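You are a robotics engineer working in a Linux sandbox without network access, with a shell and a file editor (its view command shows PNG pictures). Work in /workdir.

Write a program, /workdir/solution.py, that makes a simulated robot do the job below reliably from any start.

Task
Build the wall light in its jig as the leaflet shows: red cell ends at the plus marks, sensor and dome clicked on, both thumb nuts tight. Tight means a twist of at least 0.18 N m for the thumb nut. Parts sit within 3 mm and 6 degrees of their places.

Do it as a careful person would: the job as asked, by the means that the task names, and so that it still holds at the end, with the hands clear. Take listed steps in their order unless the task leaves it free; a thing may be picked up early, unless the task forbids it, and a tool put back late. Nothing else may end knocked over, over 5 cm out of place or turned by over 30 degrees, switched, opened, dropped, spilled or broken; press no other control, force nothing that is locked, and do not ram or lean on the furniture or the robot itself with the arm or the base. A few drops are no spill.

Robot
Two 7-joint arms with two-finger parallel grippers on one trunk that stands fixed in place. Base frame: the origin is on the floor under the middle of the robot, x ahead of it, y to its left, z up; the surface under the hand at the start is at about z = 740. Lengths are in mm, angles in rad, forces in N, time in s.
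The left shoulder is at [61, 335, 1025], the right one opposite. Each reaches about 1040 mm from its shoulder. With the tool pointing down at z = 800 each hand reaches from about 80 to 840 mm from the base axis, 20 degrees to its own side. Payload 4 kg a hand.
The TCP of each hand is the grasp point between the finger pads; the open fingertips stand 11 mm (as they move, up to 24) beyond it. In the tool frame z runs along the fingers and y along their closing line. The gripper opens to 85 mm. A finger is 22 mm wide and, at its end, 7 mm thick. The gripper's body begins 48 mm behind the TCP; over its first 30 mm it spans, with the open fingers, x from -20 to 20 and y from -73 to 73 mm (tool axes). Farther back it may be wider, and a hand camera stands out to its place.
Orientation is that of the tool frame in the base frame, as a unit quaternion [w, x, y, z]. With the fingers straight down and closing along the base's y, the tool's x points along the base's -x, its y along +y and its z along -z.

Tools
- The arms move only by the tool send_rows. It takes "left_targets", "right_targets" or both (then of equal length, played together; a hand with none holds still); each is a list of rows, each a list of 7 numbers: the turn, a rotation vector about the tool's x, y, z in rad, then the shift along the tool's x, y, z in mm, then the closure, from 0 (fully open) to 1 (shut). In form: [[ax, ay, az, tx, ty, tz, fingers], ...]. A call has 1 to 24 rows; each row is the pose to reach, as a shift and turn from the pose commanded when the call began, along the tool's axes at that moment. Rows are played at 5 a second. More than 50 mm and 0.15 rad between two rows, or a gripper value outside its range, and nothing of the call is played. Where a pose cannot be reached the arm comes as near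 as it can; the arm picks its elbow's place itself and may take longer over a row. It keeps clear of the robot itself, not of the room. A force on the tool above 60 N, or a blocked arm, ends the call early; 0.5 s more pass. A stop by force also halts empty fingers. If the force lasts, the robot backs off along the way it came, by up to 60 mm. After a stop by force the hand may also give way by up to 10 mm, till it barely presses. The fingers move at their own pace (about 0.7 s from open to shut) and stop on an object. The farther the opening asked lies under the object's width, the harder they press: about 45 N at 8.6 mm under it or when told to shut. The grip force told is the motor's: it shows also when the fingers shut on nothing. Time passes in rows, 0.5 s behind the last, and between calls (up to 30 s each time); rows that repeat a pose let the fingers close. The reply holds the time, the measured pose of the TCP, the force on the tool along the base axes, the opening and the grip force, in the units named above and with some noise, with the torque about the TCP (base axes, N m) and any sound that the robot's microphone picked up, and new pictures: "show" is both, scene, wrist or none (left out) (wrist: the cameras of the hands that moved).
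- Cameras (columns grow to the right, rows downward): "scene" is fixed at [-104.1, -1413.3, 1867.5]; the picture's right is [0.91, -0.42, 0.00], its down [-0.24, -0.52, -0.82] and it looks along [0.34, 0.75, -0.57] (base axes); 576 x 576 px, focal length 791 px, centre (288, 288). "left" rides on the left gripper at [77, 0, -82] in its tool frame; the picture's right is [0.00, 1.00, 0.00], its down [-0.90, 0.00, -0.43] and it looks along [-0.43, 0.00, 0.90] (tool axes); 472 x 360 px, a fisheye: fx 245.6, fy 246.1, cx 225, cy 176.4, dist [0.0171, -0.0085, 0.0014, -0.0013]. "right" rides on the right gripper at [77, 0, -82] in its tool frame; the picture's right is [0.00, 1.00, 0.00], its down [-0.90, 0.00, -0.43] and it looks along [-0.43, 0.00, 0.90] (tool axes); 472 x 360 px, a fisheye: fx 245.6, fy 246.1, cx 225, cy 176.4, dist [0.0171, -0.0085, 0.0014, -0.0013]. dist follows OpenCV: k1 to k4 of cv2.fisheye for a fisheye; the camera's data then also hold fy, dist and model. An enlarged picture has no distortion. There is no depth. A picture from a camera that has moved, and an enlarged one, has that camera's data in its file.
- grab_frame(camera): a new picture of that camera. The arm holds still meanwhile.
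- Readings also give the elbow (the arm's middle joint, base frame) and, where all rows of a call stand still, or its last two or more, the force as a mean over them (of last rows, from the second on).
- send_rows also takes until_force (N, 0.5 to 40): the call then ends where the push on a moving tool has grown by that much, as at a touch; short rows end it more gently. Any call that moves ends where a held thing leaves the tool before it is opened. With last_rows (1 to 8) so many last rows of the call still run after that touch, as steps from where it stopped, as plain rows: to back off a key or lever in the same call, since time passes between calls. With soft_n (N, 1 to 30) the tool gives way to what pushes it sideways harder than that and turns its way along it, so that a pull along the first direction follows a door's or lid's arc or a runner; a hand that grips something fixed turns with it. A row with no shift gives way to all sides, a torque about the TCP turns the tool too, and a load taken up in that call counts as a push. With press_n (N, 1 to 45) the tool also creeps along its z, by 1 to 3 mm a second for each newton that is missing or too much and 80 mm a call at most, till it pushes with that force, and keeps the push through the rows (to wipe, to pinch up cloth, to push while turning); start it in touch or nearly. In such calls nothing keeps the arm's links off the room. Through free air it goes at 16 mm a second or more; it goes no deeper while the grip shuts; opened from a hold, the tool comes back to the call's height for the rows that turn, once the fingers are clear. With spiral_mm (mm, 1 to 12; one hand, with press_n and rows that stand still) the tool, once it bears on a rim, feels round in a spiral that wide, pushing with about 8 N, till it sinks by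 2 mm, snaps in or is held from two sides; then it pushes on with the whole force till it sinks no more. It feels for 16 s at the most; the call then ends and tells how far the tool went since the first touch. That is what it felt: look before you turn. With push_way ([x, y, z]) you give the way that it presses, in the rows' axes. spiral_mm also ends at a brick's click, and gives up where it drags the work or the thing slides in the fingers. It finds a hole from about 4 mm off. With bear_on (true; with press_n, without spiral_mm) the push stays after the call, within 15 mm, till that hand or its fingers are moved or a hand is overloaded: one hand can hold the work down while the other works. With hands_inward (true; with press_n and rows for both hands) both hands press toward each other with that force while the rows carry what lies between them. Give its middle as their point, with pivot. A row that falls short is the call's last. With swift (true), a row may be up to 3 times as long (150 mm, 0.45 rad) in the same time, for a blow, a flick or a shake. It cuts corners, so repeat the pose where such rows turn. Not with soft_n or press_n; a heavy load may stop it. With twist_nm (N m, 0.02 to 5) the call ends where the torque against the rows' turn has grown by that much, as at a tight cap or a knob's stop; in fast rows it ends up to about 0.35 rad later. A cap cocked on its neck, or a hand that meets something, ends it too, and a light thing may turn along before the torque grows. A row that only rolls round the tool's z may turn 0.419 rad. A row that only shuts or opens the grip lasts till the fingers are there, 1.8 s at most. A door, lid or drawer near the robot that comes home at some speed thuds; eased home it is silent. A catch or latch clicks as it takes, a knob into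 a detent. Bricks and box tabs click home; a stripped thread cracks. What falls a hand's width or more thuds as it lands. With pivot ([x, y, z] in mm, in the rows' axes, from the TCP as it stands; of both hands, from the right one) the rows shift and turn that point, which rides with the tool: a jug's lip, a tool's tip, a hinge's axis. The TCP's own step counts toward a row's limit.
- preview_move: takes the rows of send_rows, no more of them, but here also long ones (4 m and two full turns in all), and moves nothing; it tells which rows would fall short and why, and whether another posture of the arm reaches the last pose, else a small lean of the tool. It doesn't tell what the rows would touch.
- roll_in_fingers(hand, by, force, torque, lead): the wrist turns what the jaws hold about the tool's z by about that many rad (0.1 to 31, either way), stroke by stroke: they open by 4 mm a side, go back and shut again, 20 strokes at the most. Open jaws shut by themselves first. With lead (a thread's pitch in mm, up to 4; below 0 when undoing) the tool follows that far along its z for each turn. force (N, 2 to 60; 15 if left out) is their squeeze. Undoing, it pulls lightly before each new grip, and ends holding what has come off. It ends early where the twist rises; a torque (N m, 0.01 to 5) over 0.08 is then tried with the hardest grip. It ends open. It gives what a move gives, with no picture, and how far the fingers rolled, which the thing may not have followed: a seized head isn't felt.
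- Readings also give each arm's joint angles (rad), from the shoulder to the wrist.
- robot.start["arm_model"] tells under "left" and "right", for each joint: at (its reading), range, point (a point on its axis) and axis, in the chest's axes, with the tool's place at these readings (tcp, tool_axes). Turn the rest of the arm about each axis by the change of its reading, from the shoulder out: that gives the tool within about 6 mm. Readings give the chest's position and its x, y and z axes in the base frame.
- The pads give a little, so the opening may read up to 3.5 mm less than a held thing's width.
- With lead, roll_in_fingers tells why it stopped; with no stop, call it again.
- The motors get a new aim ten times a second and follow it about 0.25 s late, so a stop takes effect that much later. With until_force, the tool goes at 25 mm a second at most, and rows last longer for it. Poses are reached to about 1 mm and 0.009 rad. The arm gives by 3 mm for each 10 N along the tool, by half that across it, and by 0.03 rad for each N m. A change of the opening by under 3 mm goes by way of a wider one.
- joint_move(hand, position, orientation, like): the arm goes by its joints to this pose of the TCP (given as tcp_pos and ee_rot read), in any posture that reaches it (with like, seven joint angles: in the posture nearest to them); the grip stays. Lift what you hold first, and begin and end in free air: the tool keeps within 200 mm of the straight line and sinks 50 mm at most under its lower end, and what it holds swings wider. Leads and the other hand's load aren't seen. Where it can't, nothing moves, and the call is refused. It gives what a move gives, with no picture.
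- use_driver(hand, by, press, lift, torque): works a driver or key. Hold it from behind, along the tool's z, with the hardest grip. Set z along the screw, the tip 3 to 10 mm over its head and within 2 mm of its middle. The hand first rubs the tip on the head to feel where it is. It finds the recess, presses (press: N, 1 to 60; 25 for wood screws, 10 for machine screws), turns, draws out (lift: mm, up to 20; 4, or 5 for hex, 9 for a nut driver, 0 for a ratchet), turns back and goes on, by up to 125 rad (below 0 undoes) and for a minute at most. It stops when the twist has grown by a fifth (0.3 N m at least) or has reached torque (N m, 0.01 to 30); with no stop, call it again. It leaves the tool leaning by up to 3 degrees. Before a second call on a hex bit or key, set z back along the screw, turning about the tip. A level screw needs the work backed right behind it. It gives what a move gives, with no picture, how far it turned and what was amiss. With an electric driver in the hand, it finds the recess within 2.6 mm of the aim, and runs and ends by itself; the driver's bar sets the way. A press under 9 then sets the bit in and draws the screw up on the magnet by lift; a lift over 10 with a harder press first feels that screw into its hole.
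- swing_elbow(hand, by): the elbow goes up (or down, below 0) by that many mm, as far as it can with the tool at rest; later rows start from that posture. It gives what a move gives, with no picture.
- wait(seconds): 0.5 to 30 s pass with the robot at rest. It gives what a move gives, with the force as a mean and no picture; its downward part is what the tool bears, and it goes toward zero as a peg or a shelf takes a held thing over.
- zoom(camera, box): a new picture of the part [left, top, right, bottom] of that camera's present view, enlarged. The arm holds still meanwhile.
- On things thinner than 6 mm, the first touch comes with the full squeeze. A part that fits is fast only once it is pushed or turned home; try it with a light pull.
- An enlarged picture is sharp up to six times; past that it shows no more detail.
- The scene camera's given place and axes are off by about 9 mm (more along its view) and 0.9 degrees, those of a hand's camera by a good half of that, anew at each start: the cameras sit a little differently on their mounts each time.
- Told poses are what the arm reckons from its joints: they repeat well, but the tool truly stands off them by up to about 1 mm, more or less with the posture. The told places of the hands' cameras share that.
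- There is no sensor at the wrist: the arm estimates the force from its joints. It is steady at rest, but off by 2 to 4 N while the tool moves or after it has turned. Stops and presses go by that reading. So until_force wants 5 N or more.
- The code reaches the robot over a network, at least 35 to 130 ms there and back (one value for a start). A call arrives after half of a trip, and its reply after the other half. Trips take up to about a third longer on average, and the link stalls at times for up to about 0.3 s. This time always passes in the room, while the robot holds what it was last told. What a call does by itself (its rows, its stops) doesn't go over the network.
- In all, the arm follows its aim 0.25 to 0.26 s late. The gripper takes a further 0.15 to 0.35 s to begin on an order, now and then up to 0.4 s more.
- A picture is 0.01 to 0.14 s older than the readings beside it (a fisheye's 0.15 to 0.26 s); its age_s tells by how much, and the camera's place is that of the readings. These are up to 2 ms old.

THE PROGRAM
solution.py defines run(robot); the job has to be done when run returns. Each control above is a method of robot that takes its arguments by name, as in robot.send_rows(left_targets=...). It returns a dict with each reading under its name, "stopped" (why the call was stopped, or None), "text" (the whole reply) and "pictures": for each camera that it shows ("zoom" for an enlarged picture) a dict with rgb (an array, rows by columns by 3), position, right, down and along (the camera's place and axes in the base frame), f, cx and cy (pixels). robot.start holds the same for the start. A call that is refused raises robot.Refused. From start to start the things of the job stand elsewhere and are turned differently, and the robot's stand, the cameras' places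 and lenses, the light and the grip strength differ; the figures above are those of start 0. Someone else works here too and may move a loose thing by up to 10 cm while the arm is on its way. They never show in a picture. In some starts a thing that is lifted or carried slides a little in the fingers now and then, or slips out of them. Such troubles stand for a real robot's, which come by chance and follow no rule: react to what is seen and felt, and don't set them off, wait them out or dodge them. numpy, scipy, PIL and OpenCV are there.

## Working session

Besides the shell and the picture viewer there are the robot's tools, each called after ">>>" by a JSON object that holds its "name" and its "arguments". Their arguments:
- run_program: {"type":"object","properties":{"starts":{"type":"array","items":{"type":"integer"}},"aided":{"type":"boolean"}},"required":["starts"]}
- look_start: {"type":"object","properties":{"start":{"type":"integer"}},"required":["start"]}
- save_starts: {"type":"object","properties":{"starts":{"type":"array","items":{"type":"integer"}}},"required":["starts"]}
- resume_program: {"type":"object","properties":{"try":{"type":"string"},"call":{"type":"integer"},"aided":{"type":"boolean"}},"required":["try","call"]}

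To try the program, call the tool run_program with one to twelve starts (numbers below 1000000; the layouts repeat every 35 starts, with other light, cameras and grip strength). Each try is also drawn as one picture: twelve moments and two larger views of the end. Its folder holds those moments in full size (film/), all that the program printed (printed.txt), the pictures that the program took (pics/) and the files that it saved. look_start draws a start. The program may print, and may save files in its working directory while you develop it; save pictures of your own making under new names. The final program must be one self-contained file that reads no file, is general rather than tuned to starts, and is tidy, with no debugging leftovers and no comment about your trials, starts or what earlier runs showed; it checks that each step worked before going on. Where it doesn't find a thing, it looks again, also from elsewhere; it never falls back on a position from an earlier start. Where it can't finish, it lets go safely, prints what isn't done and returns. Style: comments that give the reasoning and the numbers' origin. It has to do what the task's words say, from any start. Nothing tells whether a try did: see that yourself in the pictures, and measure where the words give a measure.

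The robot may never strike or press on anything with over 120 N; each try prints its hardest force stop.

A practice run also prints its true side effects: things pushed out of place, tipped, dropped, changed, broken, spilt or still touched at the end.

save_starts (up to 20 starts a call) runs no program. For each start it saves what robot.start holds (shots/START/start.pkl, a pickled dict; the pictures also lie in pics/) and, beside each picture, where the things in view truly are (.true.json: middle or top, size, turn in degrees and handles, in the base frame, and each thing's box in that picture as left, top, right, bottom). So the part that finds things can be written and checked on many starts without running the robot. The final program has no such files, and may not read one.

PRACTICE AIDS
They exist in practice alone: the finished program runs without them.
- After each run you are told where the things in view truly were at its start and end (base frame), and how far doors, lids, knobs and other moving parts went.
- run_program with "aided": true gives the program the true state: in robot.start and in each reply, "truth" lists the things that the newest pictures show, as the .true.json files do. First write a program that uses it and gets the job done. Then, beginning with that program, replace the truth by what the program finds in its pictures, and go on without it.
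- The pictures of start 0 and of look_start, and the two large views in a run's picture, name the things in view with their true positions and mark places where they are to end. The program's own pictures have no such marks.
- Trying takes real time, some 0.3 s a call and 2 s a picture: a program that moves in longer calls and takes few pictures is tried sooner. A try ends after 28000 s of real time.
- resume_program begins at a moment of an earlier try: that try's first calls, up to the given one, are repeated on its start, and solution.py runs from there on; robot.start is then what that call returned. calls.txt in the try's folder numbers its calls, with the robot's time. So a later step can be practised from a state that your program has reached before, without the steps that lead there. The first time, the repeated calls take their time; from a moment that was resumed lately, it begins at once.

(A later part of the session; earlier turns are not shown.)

```bash
cd /workdir; cat src/05_arm.py src/06_plan.py
```

```text
# -------------------------------------------------------------------------------------------- arms

class Failed(Exception):
    """A move didn't work out, and is worth another try; the message says what was seen or felt."""


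class Stuck(Exception):
    """The job can't go on."""


DOWN = pose(turn=(np.pi, 0, 0))  # fingers down, the camera toward +x
UPPER_ARM, FOREARM, HAND = 420.8, 314.4, 309.5  # between the joints of robot.start["arm_model"]
ELBOW_ROOM = 470  # to either side; the bench's side wall may be as near as 570
HUNTING = np.diag([0.5, 0.5, 0.6, 0.002, 0.002, 0.004]) ** 2  # how the tool strays about its aim


def hand_pose(position, yaw, lean=(0, 0, 0)):
    return pose(position, lean) @ flat(yaw=yaw) @ DOWN


def lean_and_yaw(hand):
    lean = swing(-UP, hand[:3, 2])
    return lean, yaw_of(pose(turn=-lean) @ hand)


def plumb(start, z, step=28):
    """Poses straight up or down to a height."""
    rise = z - start[2, 3]
    return [raised(start, height) for height in np.linspace(0, rise, int(np.ceil(abs(rise) / step)) + 1)[1:]]


class Link:
    """Calls the robot and listens to every reply: a part snaps as it clicks on, and pops as it comes off."""

    def __init__(self, robot):
        self.robot, self.clicks = robot, 0

    def __call__(self, control, **arguments):
        try:
            reply = getattr(self.robot, control)(**arguments)
        except self.robot.Refused as refusal:
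            raise Failed(f'{control} was refused: {refusal}') from refusal
        for sound in re.findall('snap|pop', str(reply.get('heard'))):
            self.clicks = max(self.clicks + (1 if sound == 'snap' else -1), 0)
        return reply


class Arm:
    """One arm with its gripper and camera. `pose` is the measured pose and `aim` the commanded one;
    `load` is the thing in its fingers and `held` that thing's pose in the tool frame."""

    def __init__(self, call, start, side):
        self.call, self.side = call, side
        self.sign = 1 if side == 'left' else -1
        self.shoulder = np.add(start['chest position'], start['arm_model'][side]['point'][1])
        self.note(start)
        self.aim, self.doubt, self.asked = self.pose, HUNTING.copy(), min(self.width, 85)
        self.load, self.held, self.shunned = None, None, []
        picture = start['pictures'].get(side) or call('grab_frame', camera=side)['pictures'][side]
        axes = Rotation.from_matrix(np.array([picture['right'], picture['down'], picture['along']]).T)
        self.mount = inv(self.pose) @ pose(picture['position'], axes.as_matrix())
        self.first_view = self.view(picture)

    def note(self, reply):
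        def read(name):
            return np.array(reply[f'{self.side}_{name}'], float)
        self.pose = pose(read('tcp_pos'), Rotation.from_quat(np.roll(read('ee_rot'), -1)).as_matrix())
        self.width, self.squeeze, self.force = float(read('width')), float(read('grip_force')), read('contact_force')
        self.joints, self.elbow = read('joint angles'), read('elbow')
        return reply

    def view(self, picture):
        return View(picture, self.pose, self.width, self.mount)

    def frame(self):
        return self.view(self.call('grab_frame', camera=self.side)['pictures'][self.side])

    def zoom(self, points, margin):
        """A close-up that holds the points with so many mm round them, as far as the camera sees them."""
        seen = apply(inv(self.pose @ self.mount), points)
        seen = seen[norm(seen, axis=1) < norm(seen, axis=1).min() + 45]  # of a long part, the near end will do
        size = np.array(self.first_view.rgb.shape[1::-1])
        uv = np.clip(self.first_view.pixels(seen), 0, size)
        half = np.ptp(uv, axis=0).max() / 2 + margin * self.first_view.focal[0] / norm(seen.mean(0))
        half = int(np.clip(half, size[0] / 12, 140))  # past six times it shows no more
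        middle = np.clip((uv.min(0) + uv.max(0)) / 2, half, size - half).astype(int)
        box = [*(middle - half).tolist(), *(middle + half).tolist()]
        return self.view(self.call('zoom', camera=self.side, box=box)['pictures']['zoom'])

    def bearing(self, hand):
        """The direction from the shoulder to the wrist. The last joint is at zero when the yaw equals it."""
        wrist = apply(hand, (0, 0, -HAND)) - self.shoulder
        return np.arctan2(wrist[1], wrist[0])

    def twist(self, hand):
        return wrap(lean_and_yaw(hand)[1] - self.bearing(hand))

    def strain(self, hand):
        """How awkward a pose is with the elbow up: 0 if easy, a few near the arm's limits, else infinite.
        Poses near one that has given trouble count as awkward too."""
        stretch, twist = self.stretch(hand[:3, 3], hand[:3, 2]), abs(self.twist(hand))
        if stretch == np.inf or twist > 2.95 or hand[2, 2] > -0.7:
            return np.inf
        across = -self.sign * hand[1, 3] - 0.5 * (hand[0, 3] - 350)  # toward the other arm at rest
        return (stretch + 2 * ramp(twist, 2.3, 2.95) + 2 * ramp(across, -100, 160) + 40 * ramp(across, 160, 220)
                + 5 * sum(close(hand, other, 50, 0.25) for other in self.shunned))

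    def stretch(self, places, pointing):
        """The part of the strain that is in shoulder, elbow and wrist, for a tool at these places."""
        wrist = places - HAND * pointing - self.shoulder
        span, elbow = norm(wrist, axis=-1), self.highest_elbow(wrist)
        forearm, forward = unit(wrist - elbow), (elbow[..., :2] * unit(wrist[..., :2])).sum(-1)
        bend = np.arccos(forearm @ pointing)
        onward = unit(forearm * (forearm * elbow).sum(-1, keepdims=True) - elbow) @ pointing  # bent the way the elbow is
        # A straight wrist or an upright upper arm is singular.
        possible = (span > 280) & (span < UPPER_ARM + FOREARM - 7) & (onward > 0.2) & (bend < 1.98) & (forward > 50)
        return np.where(possible, 3 * ramp(span, 700, 728) + 2 * ramp(bend, 1.8, 1.98) + 2 * ramp(onward, 0.43, 0.2)
                        + 4 * ramp(forward, 130, 50), np.inf)

    @staticmethod
    def highest_elbow(wrist):
        along, span = unit(wrist), norm(wrist, axis=-1, keepdims=True)
        out = np.minimum((UPPER_ARM ** 2 - FOREARM ** 2 + span ** 2) / (2 * span), UPPER_ARM)
        return out * along + np.sqrt(UPPER_ARM ** 2 - out ** 2) * unit(UP - along[..., 2:] * along)

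    def rows(self, poses):
        steps = [inv(self.aim) @ at for at in poses]
        return [[*turn_of(step).tolist(), *step[:3, 3].tolist(), float(1 - self.asked / 85)] for step in steps]

    def follow(self, reply, goal, unsure=0.0):
        """Rows count from the commanded pose, which no reading tells. It is kept by dead reckoning and drawn
        toward the readings by a Kalman filter; `unsure` is how far, in mm, the call may have shifted it."""
        self.note(reply)
        back = inv(goal) @ self.aim
        carry = np.kron(np.eye(2), back[:3, :3])
        carry[:3, 3:] = np.cross(back[:3, 3], back[:3, :3], axis=0)
        off = inv(goal) @ self.pose
        off = np.r_[off[:3, 3], turn_of(off)]
        surprise = np.where(off ** 2 > 16 * np.diag(HUNTING), 4 * abs(off), 0)
        doubt = carry @ self.doubt @ carry.T + np.diag(surprise + np.repeat([0.05 + unsure, 0.0002], 3)) ** 2
        gain = doubt @ inv(doubt + HUNTING * (9 if unsure else 1))
        self.aim, self.doubt = goal @ nudge(gain @ off), doubt - gain @ doubt
        return reply

    def play(self, poses, **how):
        for k in range(0, len(poses), 24):
            part = poses[k:k + 24]
            reply = self.note(self.call('send_rows', **{f'{self.side}_targets': self.rows(part)}, **how))
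            if "row's line" in reply['text']:  # a touch leaves the commanded pose on the line, as far as the tool got
                self.follow(reply, raised(part[-1], self.pose[2, 3] - part[-1][2, 3]))
            elif reply['stopped']:
                self.follow(reply, self.pose, 3.0)
            else:
                self.follow(reply, part[-1], 3.0 * ('short by' in reply['text']))
            if reply['stopped'] or self.load and self.empty:
                break
        return reply

    @property
    def empty(self):
        return self.width < self.asked + 3 or self.squeeze < 3

    def turning_to(self, goal):
        """The angle from the aim to a goal, the way round that the last joint's range allows, and a function
        that gives the pose at a position with a share of that turn done."""
        (lean, yaw), (new_lean, new_yaw) = lean_and_yaw(self.aim), lean_and_yaw(goal)
        change = wrap(new_yaw - yaw)
        if not close(self.aim, goal, 100, 0.2):
            wound = self.bearing(self.aim) - self.sign * self.joints[6]
            change = self.bearing(goal) + self.twist(goal) - wound - wrap(yaw - wound)
        return (abs(change) + norm(new_lean - lean),
                lambda position, share: hand_pose(position, yaw + share * change, lean + share * (new_lean - lean)))

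    def line(self, start, goal, step, turn):
        """Poses from a start, which is turned like the aim, to a goal, at most so far apart."""
        shift, (angle, turned) = goal[:3, 3] - start[:3, 3], self.turning_to(goal)
        count = int(max(norm(shift) / step, angle / turn)) + 1
        return [turned(start[:3, 3] + u * shift, u) for u in np.arange(1, count + 1) / count]

    def move(self, goal):
        self.play(self.line(self.aim, goal, 25, 0.1))

    def go(self, poses, **how):
        """Follow a long way through free air, and see that the hand arrives."""
        goal, poses, stopped = poses[-1], poses + poses[-1:], None
        while poses and not stopped:
            # The elbow follows half of the hand's way, and swings by up to 125 mm for each radian that the hand turns.
            swung = 125 * self.sign * (self.twist(self.aim) - np.array([self.twist(at) for at in poses]))
            out = swung + self.sign * (self.elbow[1] + (np.array(poses)[:, 1, 3] - self.aim[1, 3]) / 2)
            count = 1 + np.argmax(np.r_[(swung > 60) & (out > ELBOW_ROOM), True])
            stopped, poses = self.play(poses[:count], **how)['stopped'], poses[count:]
            if self.load and self.empty:
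                raise Failed(f'the {self.load.kind.name} left the fingers on the way')
            if not stopped:
                self.lift_elbow()
        if not stopped and not close(self.pose, goal, 6, 0.05) and close(self.pose, goal, 60, 1):
            self.move(goal)
        if not close(self.pose, goal, 12, 0.1):
            self.shunned.append(goal)
            raise Failed(f"the {self.side} arm did not arrive: {stopped or 'it fell short'}")

    def lift_elbow(self, slack=160):
        """Turning the hand swings the elbow aside, toward the wall or the other arm: bring it back up."""
        top = self.shoulder + self.highest_elbow(apply(self.pose, (0, 0, -HAND)) - self.shoulder)
        if norm(top - self.elbow) > slack or abs(self.elbow[1]) > max(abs(top[1]) + 50, ELBOW_ROOM - 50):
            with contextlib.suppress(Failed):
                self.note(self.call('swing_elbow', hand=self.side, by=float(top[2] - self.elbow[2] - 3)))

    @property
    def tangled(self):
        """Shoulder and wrist can be bent either way for the same pose; bent backward, their other joints run out."""
        return min(self.joints[[1, 5]]) < 0 or max(abs(self.joints[[0, 2, 4]])) > 2.9

    def untangle(self, goal):
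        self.note(self.call('joint_move', hand=self.side, position=goal[:3, 3].tolist(),
                            orientation=np.roll(Rotation.from_matrix(goal[:3, :3]).as_quat(), 1).tolist(),
                            like=[-0.8, 0.4, -0.6, 2, 0.3, 0.8, 0.3]))
        self.aim, self.doubt = self.pose, 9 * HUNTING

    def lower(self, goal, force, past=0.0):
        """Go down to a pose, and so far past it, slowly at the end, till something resists. Gives the gap left."""
        start = self.aim[2, 3] - goal[2, 3]
        heights = np.r_[np.arange(start - 2, 6, -4.8), np.arange(min(start, 5), -past, -2.5), -past, -past]
        if not self.play([raised(goal, height) for height in heights], until_force=force)['stopped']:
            self.aim[2, 3] = goal[2, 3] - past  # in touch the arm gives, so the reading says nothing of the aim
        return self.pose[2, 3] - goal[2, 3]

    def set_opening(self, width):
        self.asked = float(np.clip(width, 0, 85))
        self.play([self.aim])

    def let_go(self):
        """Open just enough to clear the part, since its neighbours are near, and back off."""
        self.load = None
        self.set_opening(self.width + 5)
        rise = plumb(self.aim, self.pose[2, 3] + 45, 16)
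        self.play(rise + rise[-1:])

    def roll(self, by, **how):
        """Turn the nut between the fingers; gives why it stopped, if it did."""
        reply = self.note(self.call('roll_in_fingers', hand=self.side, by=by, **how))
        self.aim, self.doubt, self.asked = self.pose, 9 * HUNTING, min(self.width, 85)
        return reply['stopped'] or ''


# ---------------------------------------------------------------------------------- choosing a grip

HOVER = 55  # a part is looked at from so far above the gripping pose
LEAN = 0.6  # with more lean than this the hand's camera would come down on the bench


@functools.cache
def hand_points(width):
    """Points on the fingers, and on the underside of the body, the camera and the box across from it."""
    inner, tip = width / 2, tip_reach(width)
    sections = [(0, 11, 7), (4, 11, 7), (8, 11, 13), (14, 11, 13), (22, 11, 13), (30, 11, 14), (37, 19.5, 22), (45, 19.5, 31)]
    fingers = [(x, side * (inner + y), tip - back) for back, half, thick in sections for side in BOTH
               for x in np.linspace(-half, half, 7) for y in np.linspace(0, thick, 4)]
    body = [(x, y, -48) for x in np.linspace(-20, 20, 5) for y in np.linspace(-1, 1, 13) * max(62, inner + 31)]
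    body += [(side * x, y, -64) for side in BOTH for x in range(35, 105, 11) for y in range(-24, 25, 12)]
    return np.array(fingers), np.array(body, float)


class Relief:
    """The heights of things round a spot, to tell how near a hand comes to them. `room` tells for points
    how far they are from the leaflet and the walls."""

    def __init__(self, things, spot, half, table, room):
        self.chart, self.table, self.room = Chart(spot[:2] - half, spot[:2] + half, 1), table, room
        self.heights = {0: np.full(self.chart.size, table, np.float32)}
        solids = [apply(thing.pose, solid[2]) for thing in things for solid in thing.kind.shape.solids]
        for corners in sorted(solids, key=lambda corners: corners[:, 2].max()):
            self.chart.fill(self.heights[0], corners, corners[:, 2].max())

    def clearance(self, points, margin):
        """How far each point is above all that lies within a margin of it."""
        if margin not in self.heights:
            ring = cv2.getStructuringElement(cv2.MORPH_ELLIPSE, (2 * margin + 1,) * 2)
            self.heights[margin] = cv2.dilate(self.heights[0], ring)
        return points[..., 2] - self.chart.read(self.heights[margin], points)

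    def crowding(self, hand, width):
        """0 with room to spare, a few when it gets tight, 30 or more where the hand would hit something."""
        fingers, body = (apply(hand, points) for points in hand_points(round(width)))
        fingers[:, 2] = np.maximum(fingers[:, 2], self.table)  # they may touch the mat
        depths = np.array([max(-self.clearance(fingers, margin).min(), 0) for margin in (0, 2, 6)])
        return (ramp(depths, 0, 1.5) @ (30, 3, 1) + depths[0] + 0.1 * depths[1]
                + 40 * (self.clearance(body, 6).min() < 5)
                + 40 * ramp(self.room(np.r_[fingers, body]).min(), 8, -25) ** 2)


def alike(kind, at):
    """The poses in which a thing looks the same."""
    count = kind.ways or 24
    return [at @ flat(yaw=2 * np.pi * k / count) for k in range(count)]


def nearest_alike(kind, at, other):
    yaw = yaw_of(inv(at) @ other)
    return at @ flat(yaw=yaw - wrap(yaw, 2 * np.pi / kind.ways) if kind.ways else yaw)


class Hold(typing.NamedTuple):
    """One way to hold a part."""
    cost: float
    grip: Grip
    held: np.ndarray  # the part's pose in the tool frame
    proper: bool  # whether the part can be seated this way


@functools.cache
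def holds(kind):
    """The ways to hold a part, the plainest first."""
    usual, found = GRIPS[kind], []

    def add(grip, cost, yaw, pitch, roll=0, spot=(0, 0), aside=0, beyond=None):
        at = flat(*spot, grip.middle, yaw) @ pose(turn=(0, pitch, 0)) @ pose(turn=(roll, 0, 0)) @ DOWN
        # Leaning lowers a corner of a fingertip, so the hand rises by as much.
        drop = 10 * abs(at[2, 0]) + (grip.width / 2 + 4) * abs(at[2, 1])
        beyond = (grip.middle - grip.tips - drop) / -at[2, 2] if beyond is None else beyond
        proper = grip in (usual, SOCKET) and abs(pitch) <= (0.01 if kind is NUT else LEAN)  # a nut turns about the tool's z
        hand = at @ flat(aside, 0, beyond - tip_reach(grip.width))
        body = apply(hand, hand_points(round(grip.width))[1])
        if not ((body > kind.corners.min(0) - 3) & (body < kind.corners.max(0) + 3)).all(1).any():
            found.append(Hold(cost, grip, inv(hand), proper))
    for yaw in {CASE: (0, np.pi), CELL: (0, np.pi), BOARD: (0, np.pi / 2)}.get(kind, (0,)):
        for pitch in np.linspace(-LEAN, LEAN, 13):
            cost = 8 * abs(pitch) + 12 * pitch ** 2
            for slide, roll in itertools.product({0, usual.slide, -usual.slide}, set(np.linspace(-1, 1, 7) * usual.roll)):
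                add(usual, cost + 2 * bool(slide) + 40 * abs(roll), yaw, pitch, roll, (slide, 0))
            for side in BOTH:
                if kind is CASE:
                    add(STUD_BLOCK, cost + 10, yaw + np.pi / 2, pitch, spot=(side * STUDS[0], 0))
                if kind is STRIP:
                    add(SOCKET, cost + 8 + 2 * side, (1 + side) * np.pi / 4, pitch)
                if kind is LENS and side * pitch < -0.25:  # fingers that lean over the far edge keep it from tipping
                    add(RAKE, cost + 5, np.pi / 2, pitch, spot=(0, 33 * side))
            if kind in (CELL, LENS):  # with the very tips, where a finger would stand on the jig's plate
                add(usual._replace(tips=6.5), cost + 8, yaw, pitch)
        if kind.radius < 40:  # from the side or from below, for a part that has tipped over
            for pitch, side, aside, beyond in itertools.product(np.arange(0.65, 2.7, 0.1), BOTH, (0, 6, -6), (6, 3.5, 1)):
                add(usual, 9 + 10 * pitch + abs(aside) / 6 - beyond / 2, yaw, side * pitch, aside=aside, beyond=beyond)
        if not kind.ways:  # straight from below, to be handed over
            add(usual, 12, yaw, np.pi, beyond=4)
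        if kind is LENS:  # by its middle cone, if it is upside down
            add(RAKE, 25, yaw, np.pi, beyond=-3)
        for (roll, grip), side in itertools.product(TURNED.get(kind, {}).items(), BOTH):
            add(grip, 12, yaw, 0, roll, (side * grip.slide, 0), beyond=grip.tips - grip.middle)
    return sorted(found, key=lambda hold: hold.cost)


def rolled_over(held):
    """Whether a part is held from straight below, or by its top and bottom: then it takes both hands to right it."""
    return max(held[2, 2], abs(held[1, 2])) > 0.99


class Plan(typing.NamedTuple):
    cost: float
    arm: Arm
    hand: np.ndarray  # the tool's pose at the grip
    opening: float
    hold: Hold


def turning(arm, start, goal):
    """A small cost for turning the hand, which takes time."""
    first, last = (arm.bearing(at) + arm.twist(at) for at in (start, goal))
    return 0.3 * abs(last - first)


def plan_setting(arm, kind, held, width, start, seats, relief):
    """(cost, the tool's pose) to set down a part held this way. Of a tipped part, as far upright as the lean allows."""
    options = []
    for at in seats:
        hand = at @ inv(held)
        lean, yaw = lean_and_yaw(hand)
        if norm(lean) > LEAN + 0.04 and kind.radius < 40:
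            hand = hand_pose((0, 0, 0), yaw, LEAN * unit(lean))
            points = apply(hand, np.r_[apply(held, kind.corners), hand_points(round(width + 5))[0]])
            hand[:3, 3] = at[:3, 3] - (*(hand @ held)[:2, 3], points[:, 2].min())
        cost = arm.strain(raised(hand, GRIPS[kind].entry + 20))
        if cost < np.inf:
            cost += relief.crowding(hand, width + 5) + turning(arm, start, hand)
        options.append((cost, hand))
    return min(options, key=lambda option: option[0])


def plan_grip(arms, thing, around, seats, at_seat, stop_over):
    """The easiest way to take a thing such that the same hand can set it on a seat, or None.
    For a stop-over on the mat, any grip will do."""
    kind, best = thing.kind, None
    for hold in holds(kind):
        if best and hold.cost > best.cost:
            break
        for arm in arms if hold.proper or stop_over else ():
            if arm.sign * hold.held[1, 2] < -0.9:  # its top would face away from the other hand
                continue
            options, width = [], hold.grip.width
            for at in alike(kind, thing.pose):
                hand = at @ inv(hold.held)
                strain = max(arm.strain(hand), arm.strain(raised(hand, HOVER)))
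                if strain < np.inf and apply(hand, hand_points(round(width))[0])[:, 2].min() > around.table - 1.5:
                    options += [(strain + turning(arm, arm.pose, hand) + around.crowding(hand, width + spare) + 8 / spare,
                                 hand, width + spare) for spare in (18, 10, 6)]
            if options:
                cost, hand, opening = min(options, key=lambda option: option[0])
                cost += hold.cost + (0 if rolled_over(hold.held) else plan_setting(arm, kind, hold.held, width, hand, seats, at_seat)[0])
                if cost < (best.cost if best else np.inf):
                    best = Plan(cost, arm, hand, opening, hold)
    return best


def cheapest_way(points, cost, start, end):
    """The way from one of these points to another, through neighbours, with the least summed cost."""
    a, b = cKDTree(points).query_pairs(32, output_type='ndarray').T
    graph = sparse.coo_matrix(((norm(points[a] - points[b], axis=1) + 0.1) * (cost[a] + cost[b]), (a, b)), (len(points),) * 2)
    following, way = sparse.csgraph.dijkstra(graph, False, end, True)[1], [start]
    while way[-1] != end:
        way.append(following[way[-1]])
    return points[way]


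def plan_way(arm, goal, z, extent, room, step, turn, toll=lambda spots: 0):
    """Poses at height z, at most `step` and `turn` apart, that lead to above the goal. All that moves (`extent`,
    in the tool frame) keeps off the leaflet and the walls, also as it turns; `toll` is a cost for passing over a spot."""
    angle, turned = arm.turning_to(goal)
    ends = np.array([arm.aim[:3, 3], goal[:3, 3]]) * (1, 1, 0)
    spots = np.r_[ends, Chart(ends.min(0) - 200, ends.max(0) + 200, 14).points(0).reshape(-1, 3)]
    layers = int(angle / 0.2) + 1  # the turn is a third axis of the grid
    hands = [turned((0, 0, z), k / layers) for k in range(layers + 1)]
    free = np.array([room(spots[:, None] + apply(hand, extent)).min(1) for hand in hands])
    stretch = np.array([arm.stretch(spots + z * UP, hand[:3, 2]) for hand in hands])
    points = (spots + 14 * np.arange(layers + 1)[:, None, None] * UP).reshape(-1, 3)
    cost = (1 + toll(spots) + np.minimum(6 * stretch, 50) + 3 * ramp(free, 50, 20) + 100 * ramp(free, 20, -60)).ravel()
    way = cheapest_way(points, cost, 0, layers * len(spots) + 1) / (1, 1, 14 * layers)
    moves = abs(np.diff(way, axis=0))
    rows = np.r_[0, np.cumsum(np.maximum(norm(moves[:, :2], axis=1) / step, angle * moves[:, 2] / turn) + 1e-3)]
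    samples = [np.interp(np.linspace(0, rows[-1], int(rows[-1]) + 2), rows, values) for values in way.T]
    return np.array([turned((x, y, z), share) for x, y, share in zip(*samples)])


def hull_points(points):
    """Some points that stand for all these, seen from along z: the outermost one in each square of 25 mm."""
    points = points[np.argsort(-norm(points[:, :2], axis=1))]
    return points[np.unique(points[:, :2] // 25, axis=0, return_index=True)[1]]


def plan_travel(arm, goal, height, room):
    """Swift poses for an empty hand: up to a height, across, and down. Swift rows cut corners unless repeated."""
    first, last = (raised(at, max(height - at[2, 3], 0)) for at in (arm.aim, goal))
    extent, across = hull_points(hand_points(85)[1]), arm.line(first, last, 60, 0.3)
    free = room(apply(np.array([first] + across), extent)).min(1)
    if free.min() < min(free[0], free[-1], 20) - 5:
        across = list(plan_way(arm, last, last[2, 3] / 2 + first[2, 3] / 2, extent, room, 45, 0.3))
    return plumb(arm.aim, first[2, 3]) + [first] + across + [last] + plumb(last, goal[2, 3]) + [goal]


def plan_carry(arm, goal, relief):
    """Poses that take the load to above the goal. It stays low, and a small one over the bare mat as long
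    as it can, so that it comes to no harm and does none if it slips."""
    kind = arm.load.kind
    extent = np.concatenate([apply(arm.held, np.r_[kind.corners, kind.shape.edges[::4, 0]]), *hand_points(round(arm.width))])
    hands = plan_way(arm, goal, relief.table + 45, hull_points(extent), relief.room, 26, 0.14,
                     lambda spots: 5 * (kind.radius < 100) * ramp(relief.clearance(spots + relief.table * UP, 25), 0, -40))
    swept = apply(hands, extent)
    # 23 mm clears every small part, even one that has been moved since it was seen.
    rises = np.maximum(9 - relief.clearance(swept, 14), relief.table + 23 - swept[..., 2]).max(1)
    rises = ndimage.grey_dilation(rises, structure=[-90, -60, -30, 0, 0, 0, -30, -60, -90], mode='nearest')
    return plumb(arm.aim, hands[0, 2, 3] + rises[0]) + [raised(hand, rise) for hand, rise in zip(hands, rises)]
```

```bash
cd /workdir; cat src/07_bench.py
```

```text
# --------------------------------------------------------------------------------------- the bench

SHOWS = 0.3  # in a close-up a thing's edges get a support of 0.45 to 0.8 where it is, and up to 0.2 by chance


class Bench:
    """What lies where, and the looks that it takes to know."""

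    def __init__(self, robot):
        self.call = Link(robot)
        self.arms = [Arm(self.call, robot.start, side) for side in ('left', 'right')]
        self.table = 740.0
        self.chart = Chart((180, -660), (1060, 720), 2)  # all that the hands can reach
        self.room_map, self.foreign = np.full(self.chart.size, 1000.0), np.zeros(self.chart.size, bool)
        self.fixed, self.loose = [], []
        self.mistaken = []  # things that a close-up didn't bear out

    def carrier(self, kind):
        return next(thing for thing in self.fixed if thing.kind is kind)

    def relief(self, spot, but=None, half=200):
        things = [thing for thing in self.fixed + self.loose if thing is not but]
        return Relief(things, spot, half, self.table, self.room)

    def room(self, points):
        """How far points are from the walls and from the leaflet, which leans back by over 0.6 of its height."""
        return self.chart.read(self.room_map, points - np.clip(points[..., 2:] - self.table, 0, 100) * (0.6, 0, 0))

    def covers(self, thing):
        """What may hide a thing from a camera."""
        return [(other.kind.shape, other.pose) for other in self.fixed + self.loose if other is not thing
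                and other.pose[2, 3] + other.kind.height > thing.pose[2, 3] + 2
                and norm(other.middle - thing.middle) < other.kind.radius + thing.kind.radius + 30]

    def measure(self, view, thing, spread, spans):
        """A thing's pose in a close-up, and the support that it has there."""
        at, support = fit([view], thing.kind.shape, thing.pose, spread, spans, self.covers(thing))
        if thing.kind is CELL:
            (plus, minus), = view.read(view.rgb, view.project(apply(at, [(26, 0, 18), (-26, 0, 18)]))[None]) @ (1, -1, 0)
            at = at @ flat(yaw=np.pi * (minus > max(plus, 0) + 25))  # the edges hardly tell which end is red
        return at, support

    def register(self, view, spot, part):
        """Correct a view's pose so that the jig and all that is seated in it, behind a loose part, show where they are
        known to be. Together they can't be taken for each other. Gives the error of arm and camera at that spot."""
        lamp, known = Shape(), flat(*spot)
        for thing in self.fixed:
            lamp.include(thing.kind.shape, inv(known) @ thing.pose)
        seen, support = fit([view], lamp, known, (2, 2, 1, 0.002, 0.002, 0.008), (5, 5, 1.5, 0, 0, 0), [(part.kind.shape, part.pose)])
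        if support < 0.6 * SHOWS:
            raise Failed('the lamp does not show in its jig as it should')
        error = seen @ inv(known)
        view.pose, view.hand = inv(error) @ view.pose, inv(error) @ view.hand
        return error

    def travel(self, arm, goal):
        arm.go(plan_travel(arm, goal, self.table + 118, self.room), swift=True)  # the fingertips pass 25 mm over the studs

    def park(self, arm):
        rest = hand_pose((400, 430 * arm.sign, self.table + 150), -0.3 * arm.sign)
        with contextlib.suppress(Failed):
            if not close(arm.pose, rest, 30, 1):
                self.travel(arm, rest)
        if not close(arm.pose, rest, 30, 1):
            arm.untangle(rest)
        elif arm.tangled:
            with contextlib.suppress(Failed):
                arm.untangle(rest)

    def clear_of(self, arm):
        """Get an arm ready to move, with the other one out of its way."""
        for other in self.arms:
            if other is not arm or arm.tangled:
                self.park(other)

    def look_with_both(self, x, y, z, yaw, opening):
        routes = {}
        for arm in self.arms:
            arm.asked = opening
            routes[arm] = arm.line(arm.aim, hand_pose((x, arm.sign * y, z), -arm.sign * yaw), 60, 0.3)
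        count = max(map(len, routes.values())) + 2
        reply = self.call('send_rows', swift=True, show='wrist', **{
            f'{arm.side}_targets': arm.rows(poses + poses[-1:] * (count - len(poses))) for arm, poses in routes.items()})
        for arm, poses in routes.items():
            arm.follow(reply, poses[-1])
        return [arm.view(reply['pictures'][arm.side]) for arm in self.arms]

    def survey(self):
        """Look over the whole bench, find how the cameras truly sit on the hands, and list the things."""
        rounds = [[arm.first_view for arm in self.arms], self.look_with_both(400, 300, 990, 2.9, 0)]
        pads = [arm.zoom(apply(arm.pose @ PAD_SIDE, PADS.edges[:, 0]), 14) for arm in self.arms]
        for arm, close_up in zip(self.arms, pads):
            arm.mount = mount_from_pads(close_up)
        rounds.append(self.look_with_both(670, 410, 960, 1.7, 85))

        def find(wanted):
            for pair in rounds:
                for arm, view in zip(self.arms, pair):
                    view.pose = view.hand @ arm.mount
            return find_things(sum(rounds, []), wanted, self.chart, self.table)
        for x, y, yaw in ((670, 170, 1.9), (520, 200, 1.2), (400, 250, 0.5)):
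            rounds.append(self.look_with_both(x, y, 960, yaw, 85))
            jigs = [jig for jig in find({JIG: 1}) if jig.score > 1.2]
            if jigs:
                break
        else:
            raise Stuck('the jig is nowhere to be seen')
        for arm, mount in zip(self.arms, calibrate([arm.mount for arm in self.arms], pads, rounds, jigs[0].pose)):
            arm.mount = mount
        found = find(KIT) + jigs
        for kind, count in KIT.items():
            (self.loose if kind in GRIPS else self.fixed).extend([thing for thing in found if thing.kind is kind][:count])
        jig = self.carrier(JIG)
        jig.pose = min(alike(JIG, jig.pose), key=lambda at: at[1, 0])  # the leaflet has the board's bay on the right
        for cell, rack in itertools.product(self.loose, self.fixed):
            if cell.kind is CELL and rack.kind is RACK and rack.covers(cell.middle, 5):
                cell.pose = raised(cell.pose, 4)
        self.map_room(sum(rounds, []))

    def map_room(self, views):
        """What is neither mat nor a known thing is not for this job: a neighbour's kit lies at one end of the bench.
        If it is large and runs off the back of the chart, it is a leaflet's stand or a wall."""
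        other = (colours(top_view(views, self.chart, self.table))['mat'] < 0.5).astype(np.uint8)
        ours = np.zeros_like(other)
        for thing in self.fixed + self.loose:
            self.chart.fill(ours, apply(thing.pose, thing.kind.corners + 8 * np.sign(thing.kind.corners)), thing.score > 1.4)
        patches = cv2.connectedComponents(cv2.morphologyEx(other & ~ours, cv2.MORPH_OPEN, np.ones((25, 25))))[1]
        beyond = self.chart.points(0)[..., 0] > 350  # nearer than this the views have gaps
        tall = np.isin(patches, patches[-1]) & (patches > 0) & beyond
        self.room_map = self.chart.cell * (ndimage.distance_transform_edt(~tall) - ndimage.distance_transform_edt(tall))
        other[ndimage.distance_transform_edt(1 - ours) * self.chart.cell < 40] = 0  # tall things smear in a top view
        self.foreign = (cv2.dilate(cv2.erode(other, None), None, iterations=6) > 0) & beyond

    def look_down(self, spot, earlier=()):
        """Bring a camera over a spot, well away from where the earlier views were taken. Gives its arm."""
        def cost(option):
            arm, hand = option
            eye = (hand @ arm.mount)[:3, 3]
            return (arm.strain(hand) + turning(arm, arm.aim, hand) + norm(hand[:3, 3] - arm.aim[:3, 3]) / 300
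                    + 6 * norm(hand[:2, 2]) + 20 * ramp(self.room(hand[:3, 3]), 130, 60)
                    + sum(15 * ramp(norm(eye - view.pose[:3, 3]), 130, 30) for view in earlier))
        arm, hand = min(((arm, hand_pose((*spot[:2], self.table), yaw, lean * np.cross(unit(spot - arm.shoulder), UP))
                          @ flat(25, 0, -200)) for arm in self.arms for yaw in np.arange(12) * np.pi / 6
                         for lean in (0, 0.25, 0.5)), key=cost)
        if cost((arm, hand)) > 40:
            raise Failed('no hand can look at that spot')
        self.clear_of(arm)
        arm.asked = 85
        self.travel(arm, hand)
        return arm

    def examine(self, kind, spot):
        """Look at a spot from two sides for a thing of this kind that isn't known yet, however it lies."""
        relief = self.relief(spot)
        top = self.table - relief.clearance(np.r_[spot[:2], self.table], 25)
        heights = np.arange(self.table + 1, min(top, self.table + 58) + min(kind.radius, 35), 3)
        spot, views = np.r_[spot[:2], heights.mean()], []
        for _ in range(2):
            arm = self.look_down(spot, views)
            views.append(arm.zoom(spot[None], kind.radius + 45) if kind.radius < 100 else arm.frame())
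        doubt = 4 + kind.radius / 50

        def possible(thing):
            """It rests on something, and is not a known thing, someone else's, or one twice looked for there in vain.
            A long part may lie across the strip's rests, or across something that has been moved."""
            points = np.r_[thing.points, apply(thing.pose, kind.corners)]
            known, mistaken = (sum(0.5 < other.kind.radius / kind.radius < 2 and norm(other.middle - thing.middle) < 8 for other in others)
                               for others in (self.fixed + self.loose, self.mistaken))
            foreign = self.chart.read(self.foreign, thing.middle) and (tilt_of(thing.pose) > 0.2 or thing.score < 1.9)
            return (points[:, 2].min() > self.table - doubt and not known and not foreign and mistaken < 2
                    and relief.clearance(points, 2).min() < doubt + 14 * (kind.radius > 100))
        thing = locate(views, kind, spot, heights, self.covers(Thing(kind, flat(*spot[:2], self.table))), possible)
        if thing and kind is CELL and abs(thing.pose[2, 0]) < 0.9:  # its roll about its own axis is no matter
            along = thing.pose[:3, 0]
            across = unit(np.cross(UP, along))
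            thing.pose = pose(thing.middle, np.c_[along, across, np.cross(along, across)]) @ flat(z=-9)
        if thing and tilt_of(thing.pose) < 0.02 + 2.5 / kind.radius and thing.pose[2, 3] < self.table + 2.5:
            thing.pose = flat(*thing.middle[:2], self.table, yaw_of(thing.pose))
        return thing

    def keep_up(self, found):
        """Someone else works here too: a loose thing that shows near its place, and not in it, has been moved."""
        def matched(thing, others):
            return any(norm(other.middle - thing.middle) < 10 for other in others)
        for new in found:
            gone = [old for old in self.loose if old.kind is new.kind and close(old.pose, new.pose, 130, 4) and not matched(old, found)]
            if gone and new.score > 1.6 and not matched(new, self.fixed + self.loose):
                gone[0].pose = new.pose

    def search_for(self, kind, trail):
        """Find a thing that has gone astray: along its trail, then all over the mat, then on the jig."""
        jig = self.carrier(JIG)
        trail = np.array(trail[::-1] or [jig.middle])

        def thinned(spots, distance):
            kept = []
            for spot in spots:
                if all(norm((spot - other)[:2]) > distance for other in kept):
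                    kept.append(spot)
                    yield spot

        def nearest_first(spots):
            return sorted(spots, key=lambda spot: norm((trail - spot)[:, :2], axis=1).min())

        def on_the_mat(middle):
            try:
                view, chart = self.look_down(middle).frame(), Chart(middle - 230, middle + 230, 2)
            except Failed:
                return []
            things = self.fixed + self.loose
            found = find_things([view], {sort: KIT[sort] for sort in (kind, *(old.kind for old in self.loose))}, chart, self.table)
            self.keep_up([new for new in found if new.kind is not kind])
            upright = [new.middle for new in found if new.kind is kind and new.score > 1.3
                       and not any(old.kind is not RACK and old.covers(new.middle) for old in things)]
            strange = [spot for spot in strange_spots(view, kind, things, chart, self.table) if not self.chart.read(self.foreign, spot)]
            return nearest_first(spot for spot in upright + strange if spot[1] > self.chart.low[1] and self.room(spot) > 0)

        def suspects():
            far = []
            for middle in thinned(trail, 170):
                for spot in on_the_mat(middle):
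                    if norm((trail - spot)[:, :2], axis=1).min() < 115:
                        yield spot
                    else:
                        far.append(spot)
            yield from (spot for spot in trail if any(thing.covers(spot, 10) for thing in self.fixed + self.loose))
            yield from far
            lamp = nearest_first(apply(jig.pose, [(x, 0, 0) for x in range(-125, 126, 50)]))
            yield from lamp if any(jig.covers(spot, 40) for spot in trail[:-1]) else ()
            for middle in nearest_first(np.array([(x, y, self.table) for x in (360, 680) for y in range(-450, 560, 250)])):
                yield from on_the_mat(middle)
            yield from lamp
        for spot in itertools.islice(thinned(suspects(), 22 + kind.radius / 4), 40):
            with contextlib.suppress(Failed):
                thing = self.examine(kind, spot)
                if thing:
                    self.loose.append(thing)
                    return
        raise Stuck(f'a {kind.name} is nowhere to be seen')
```

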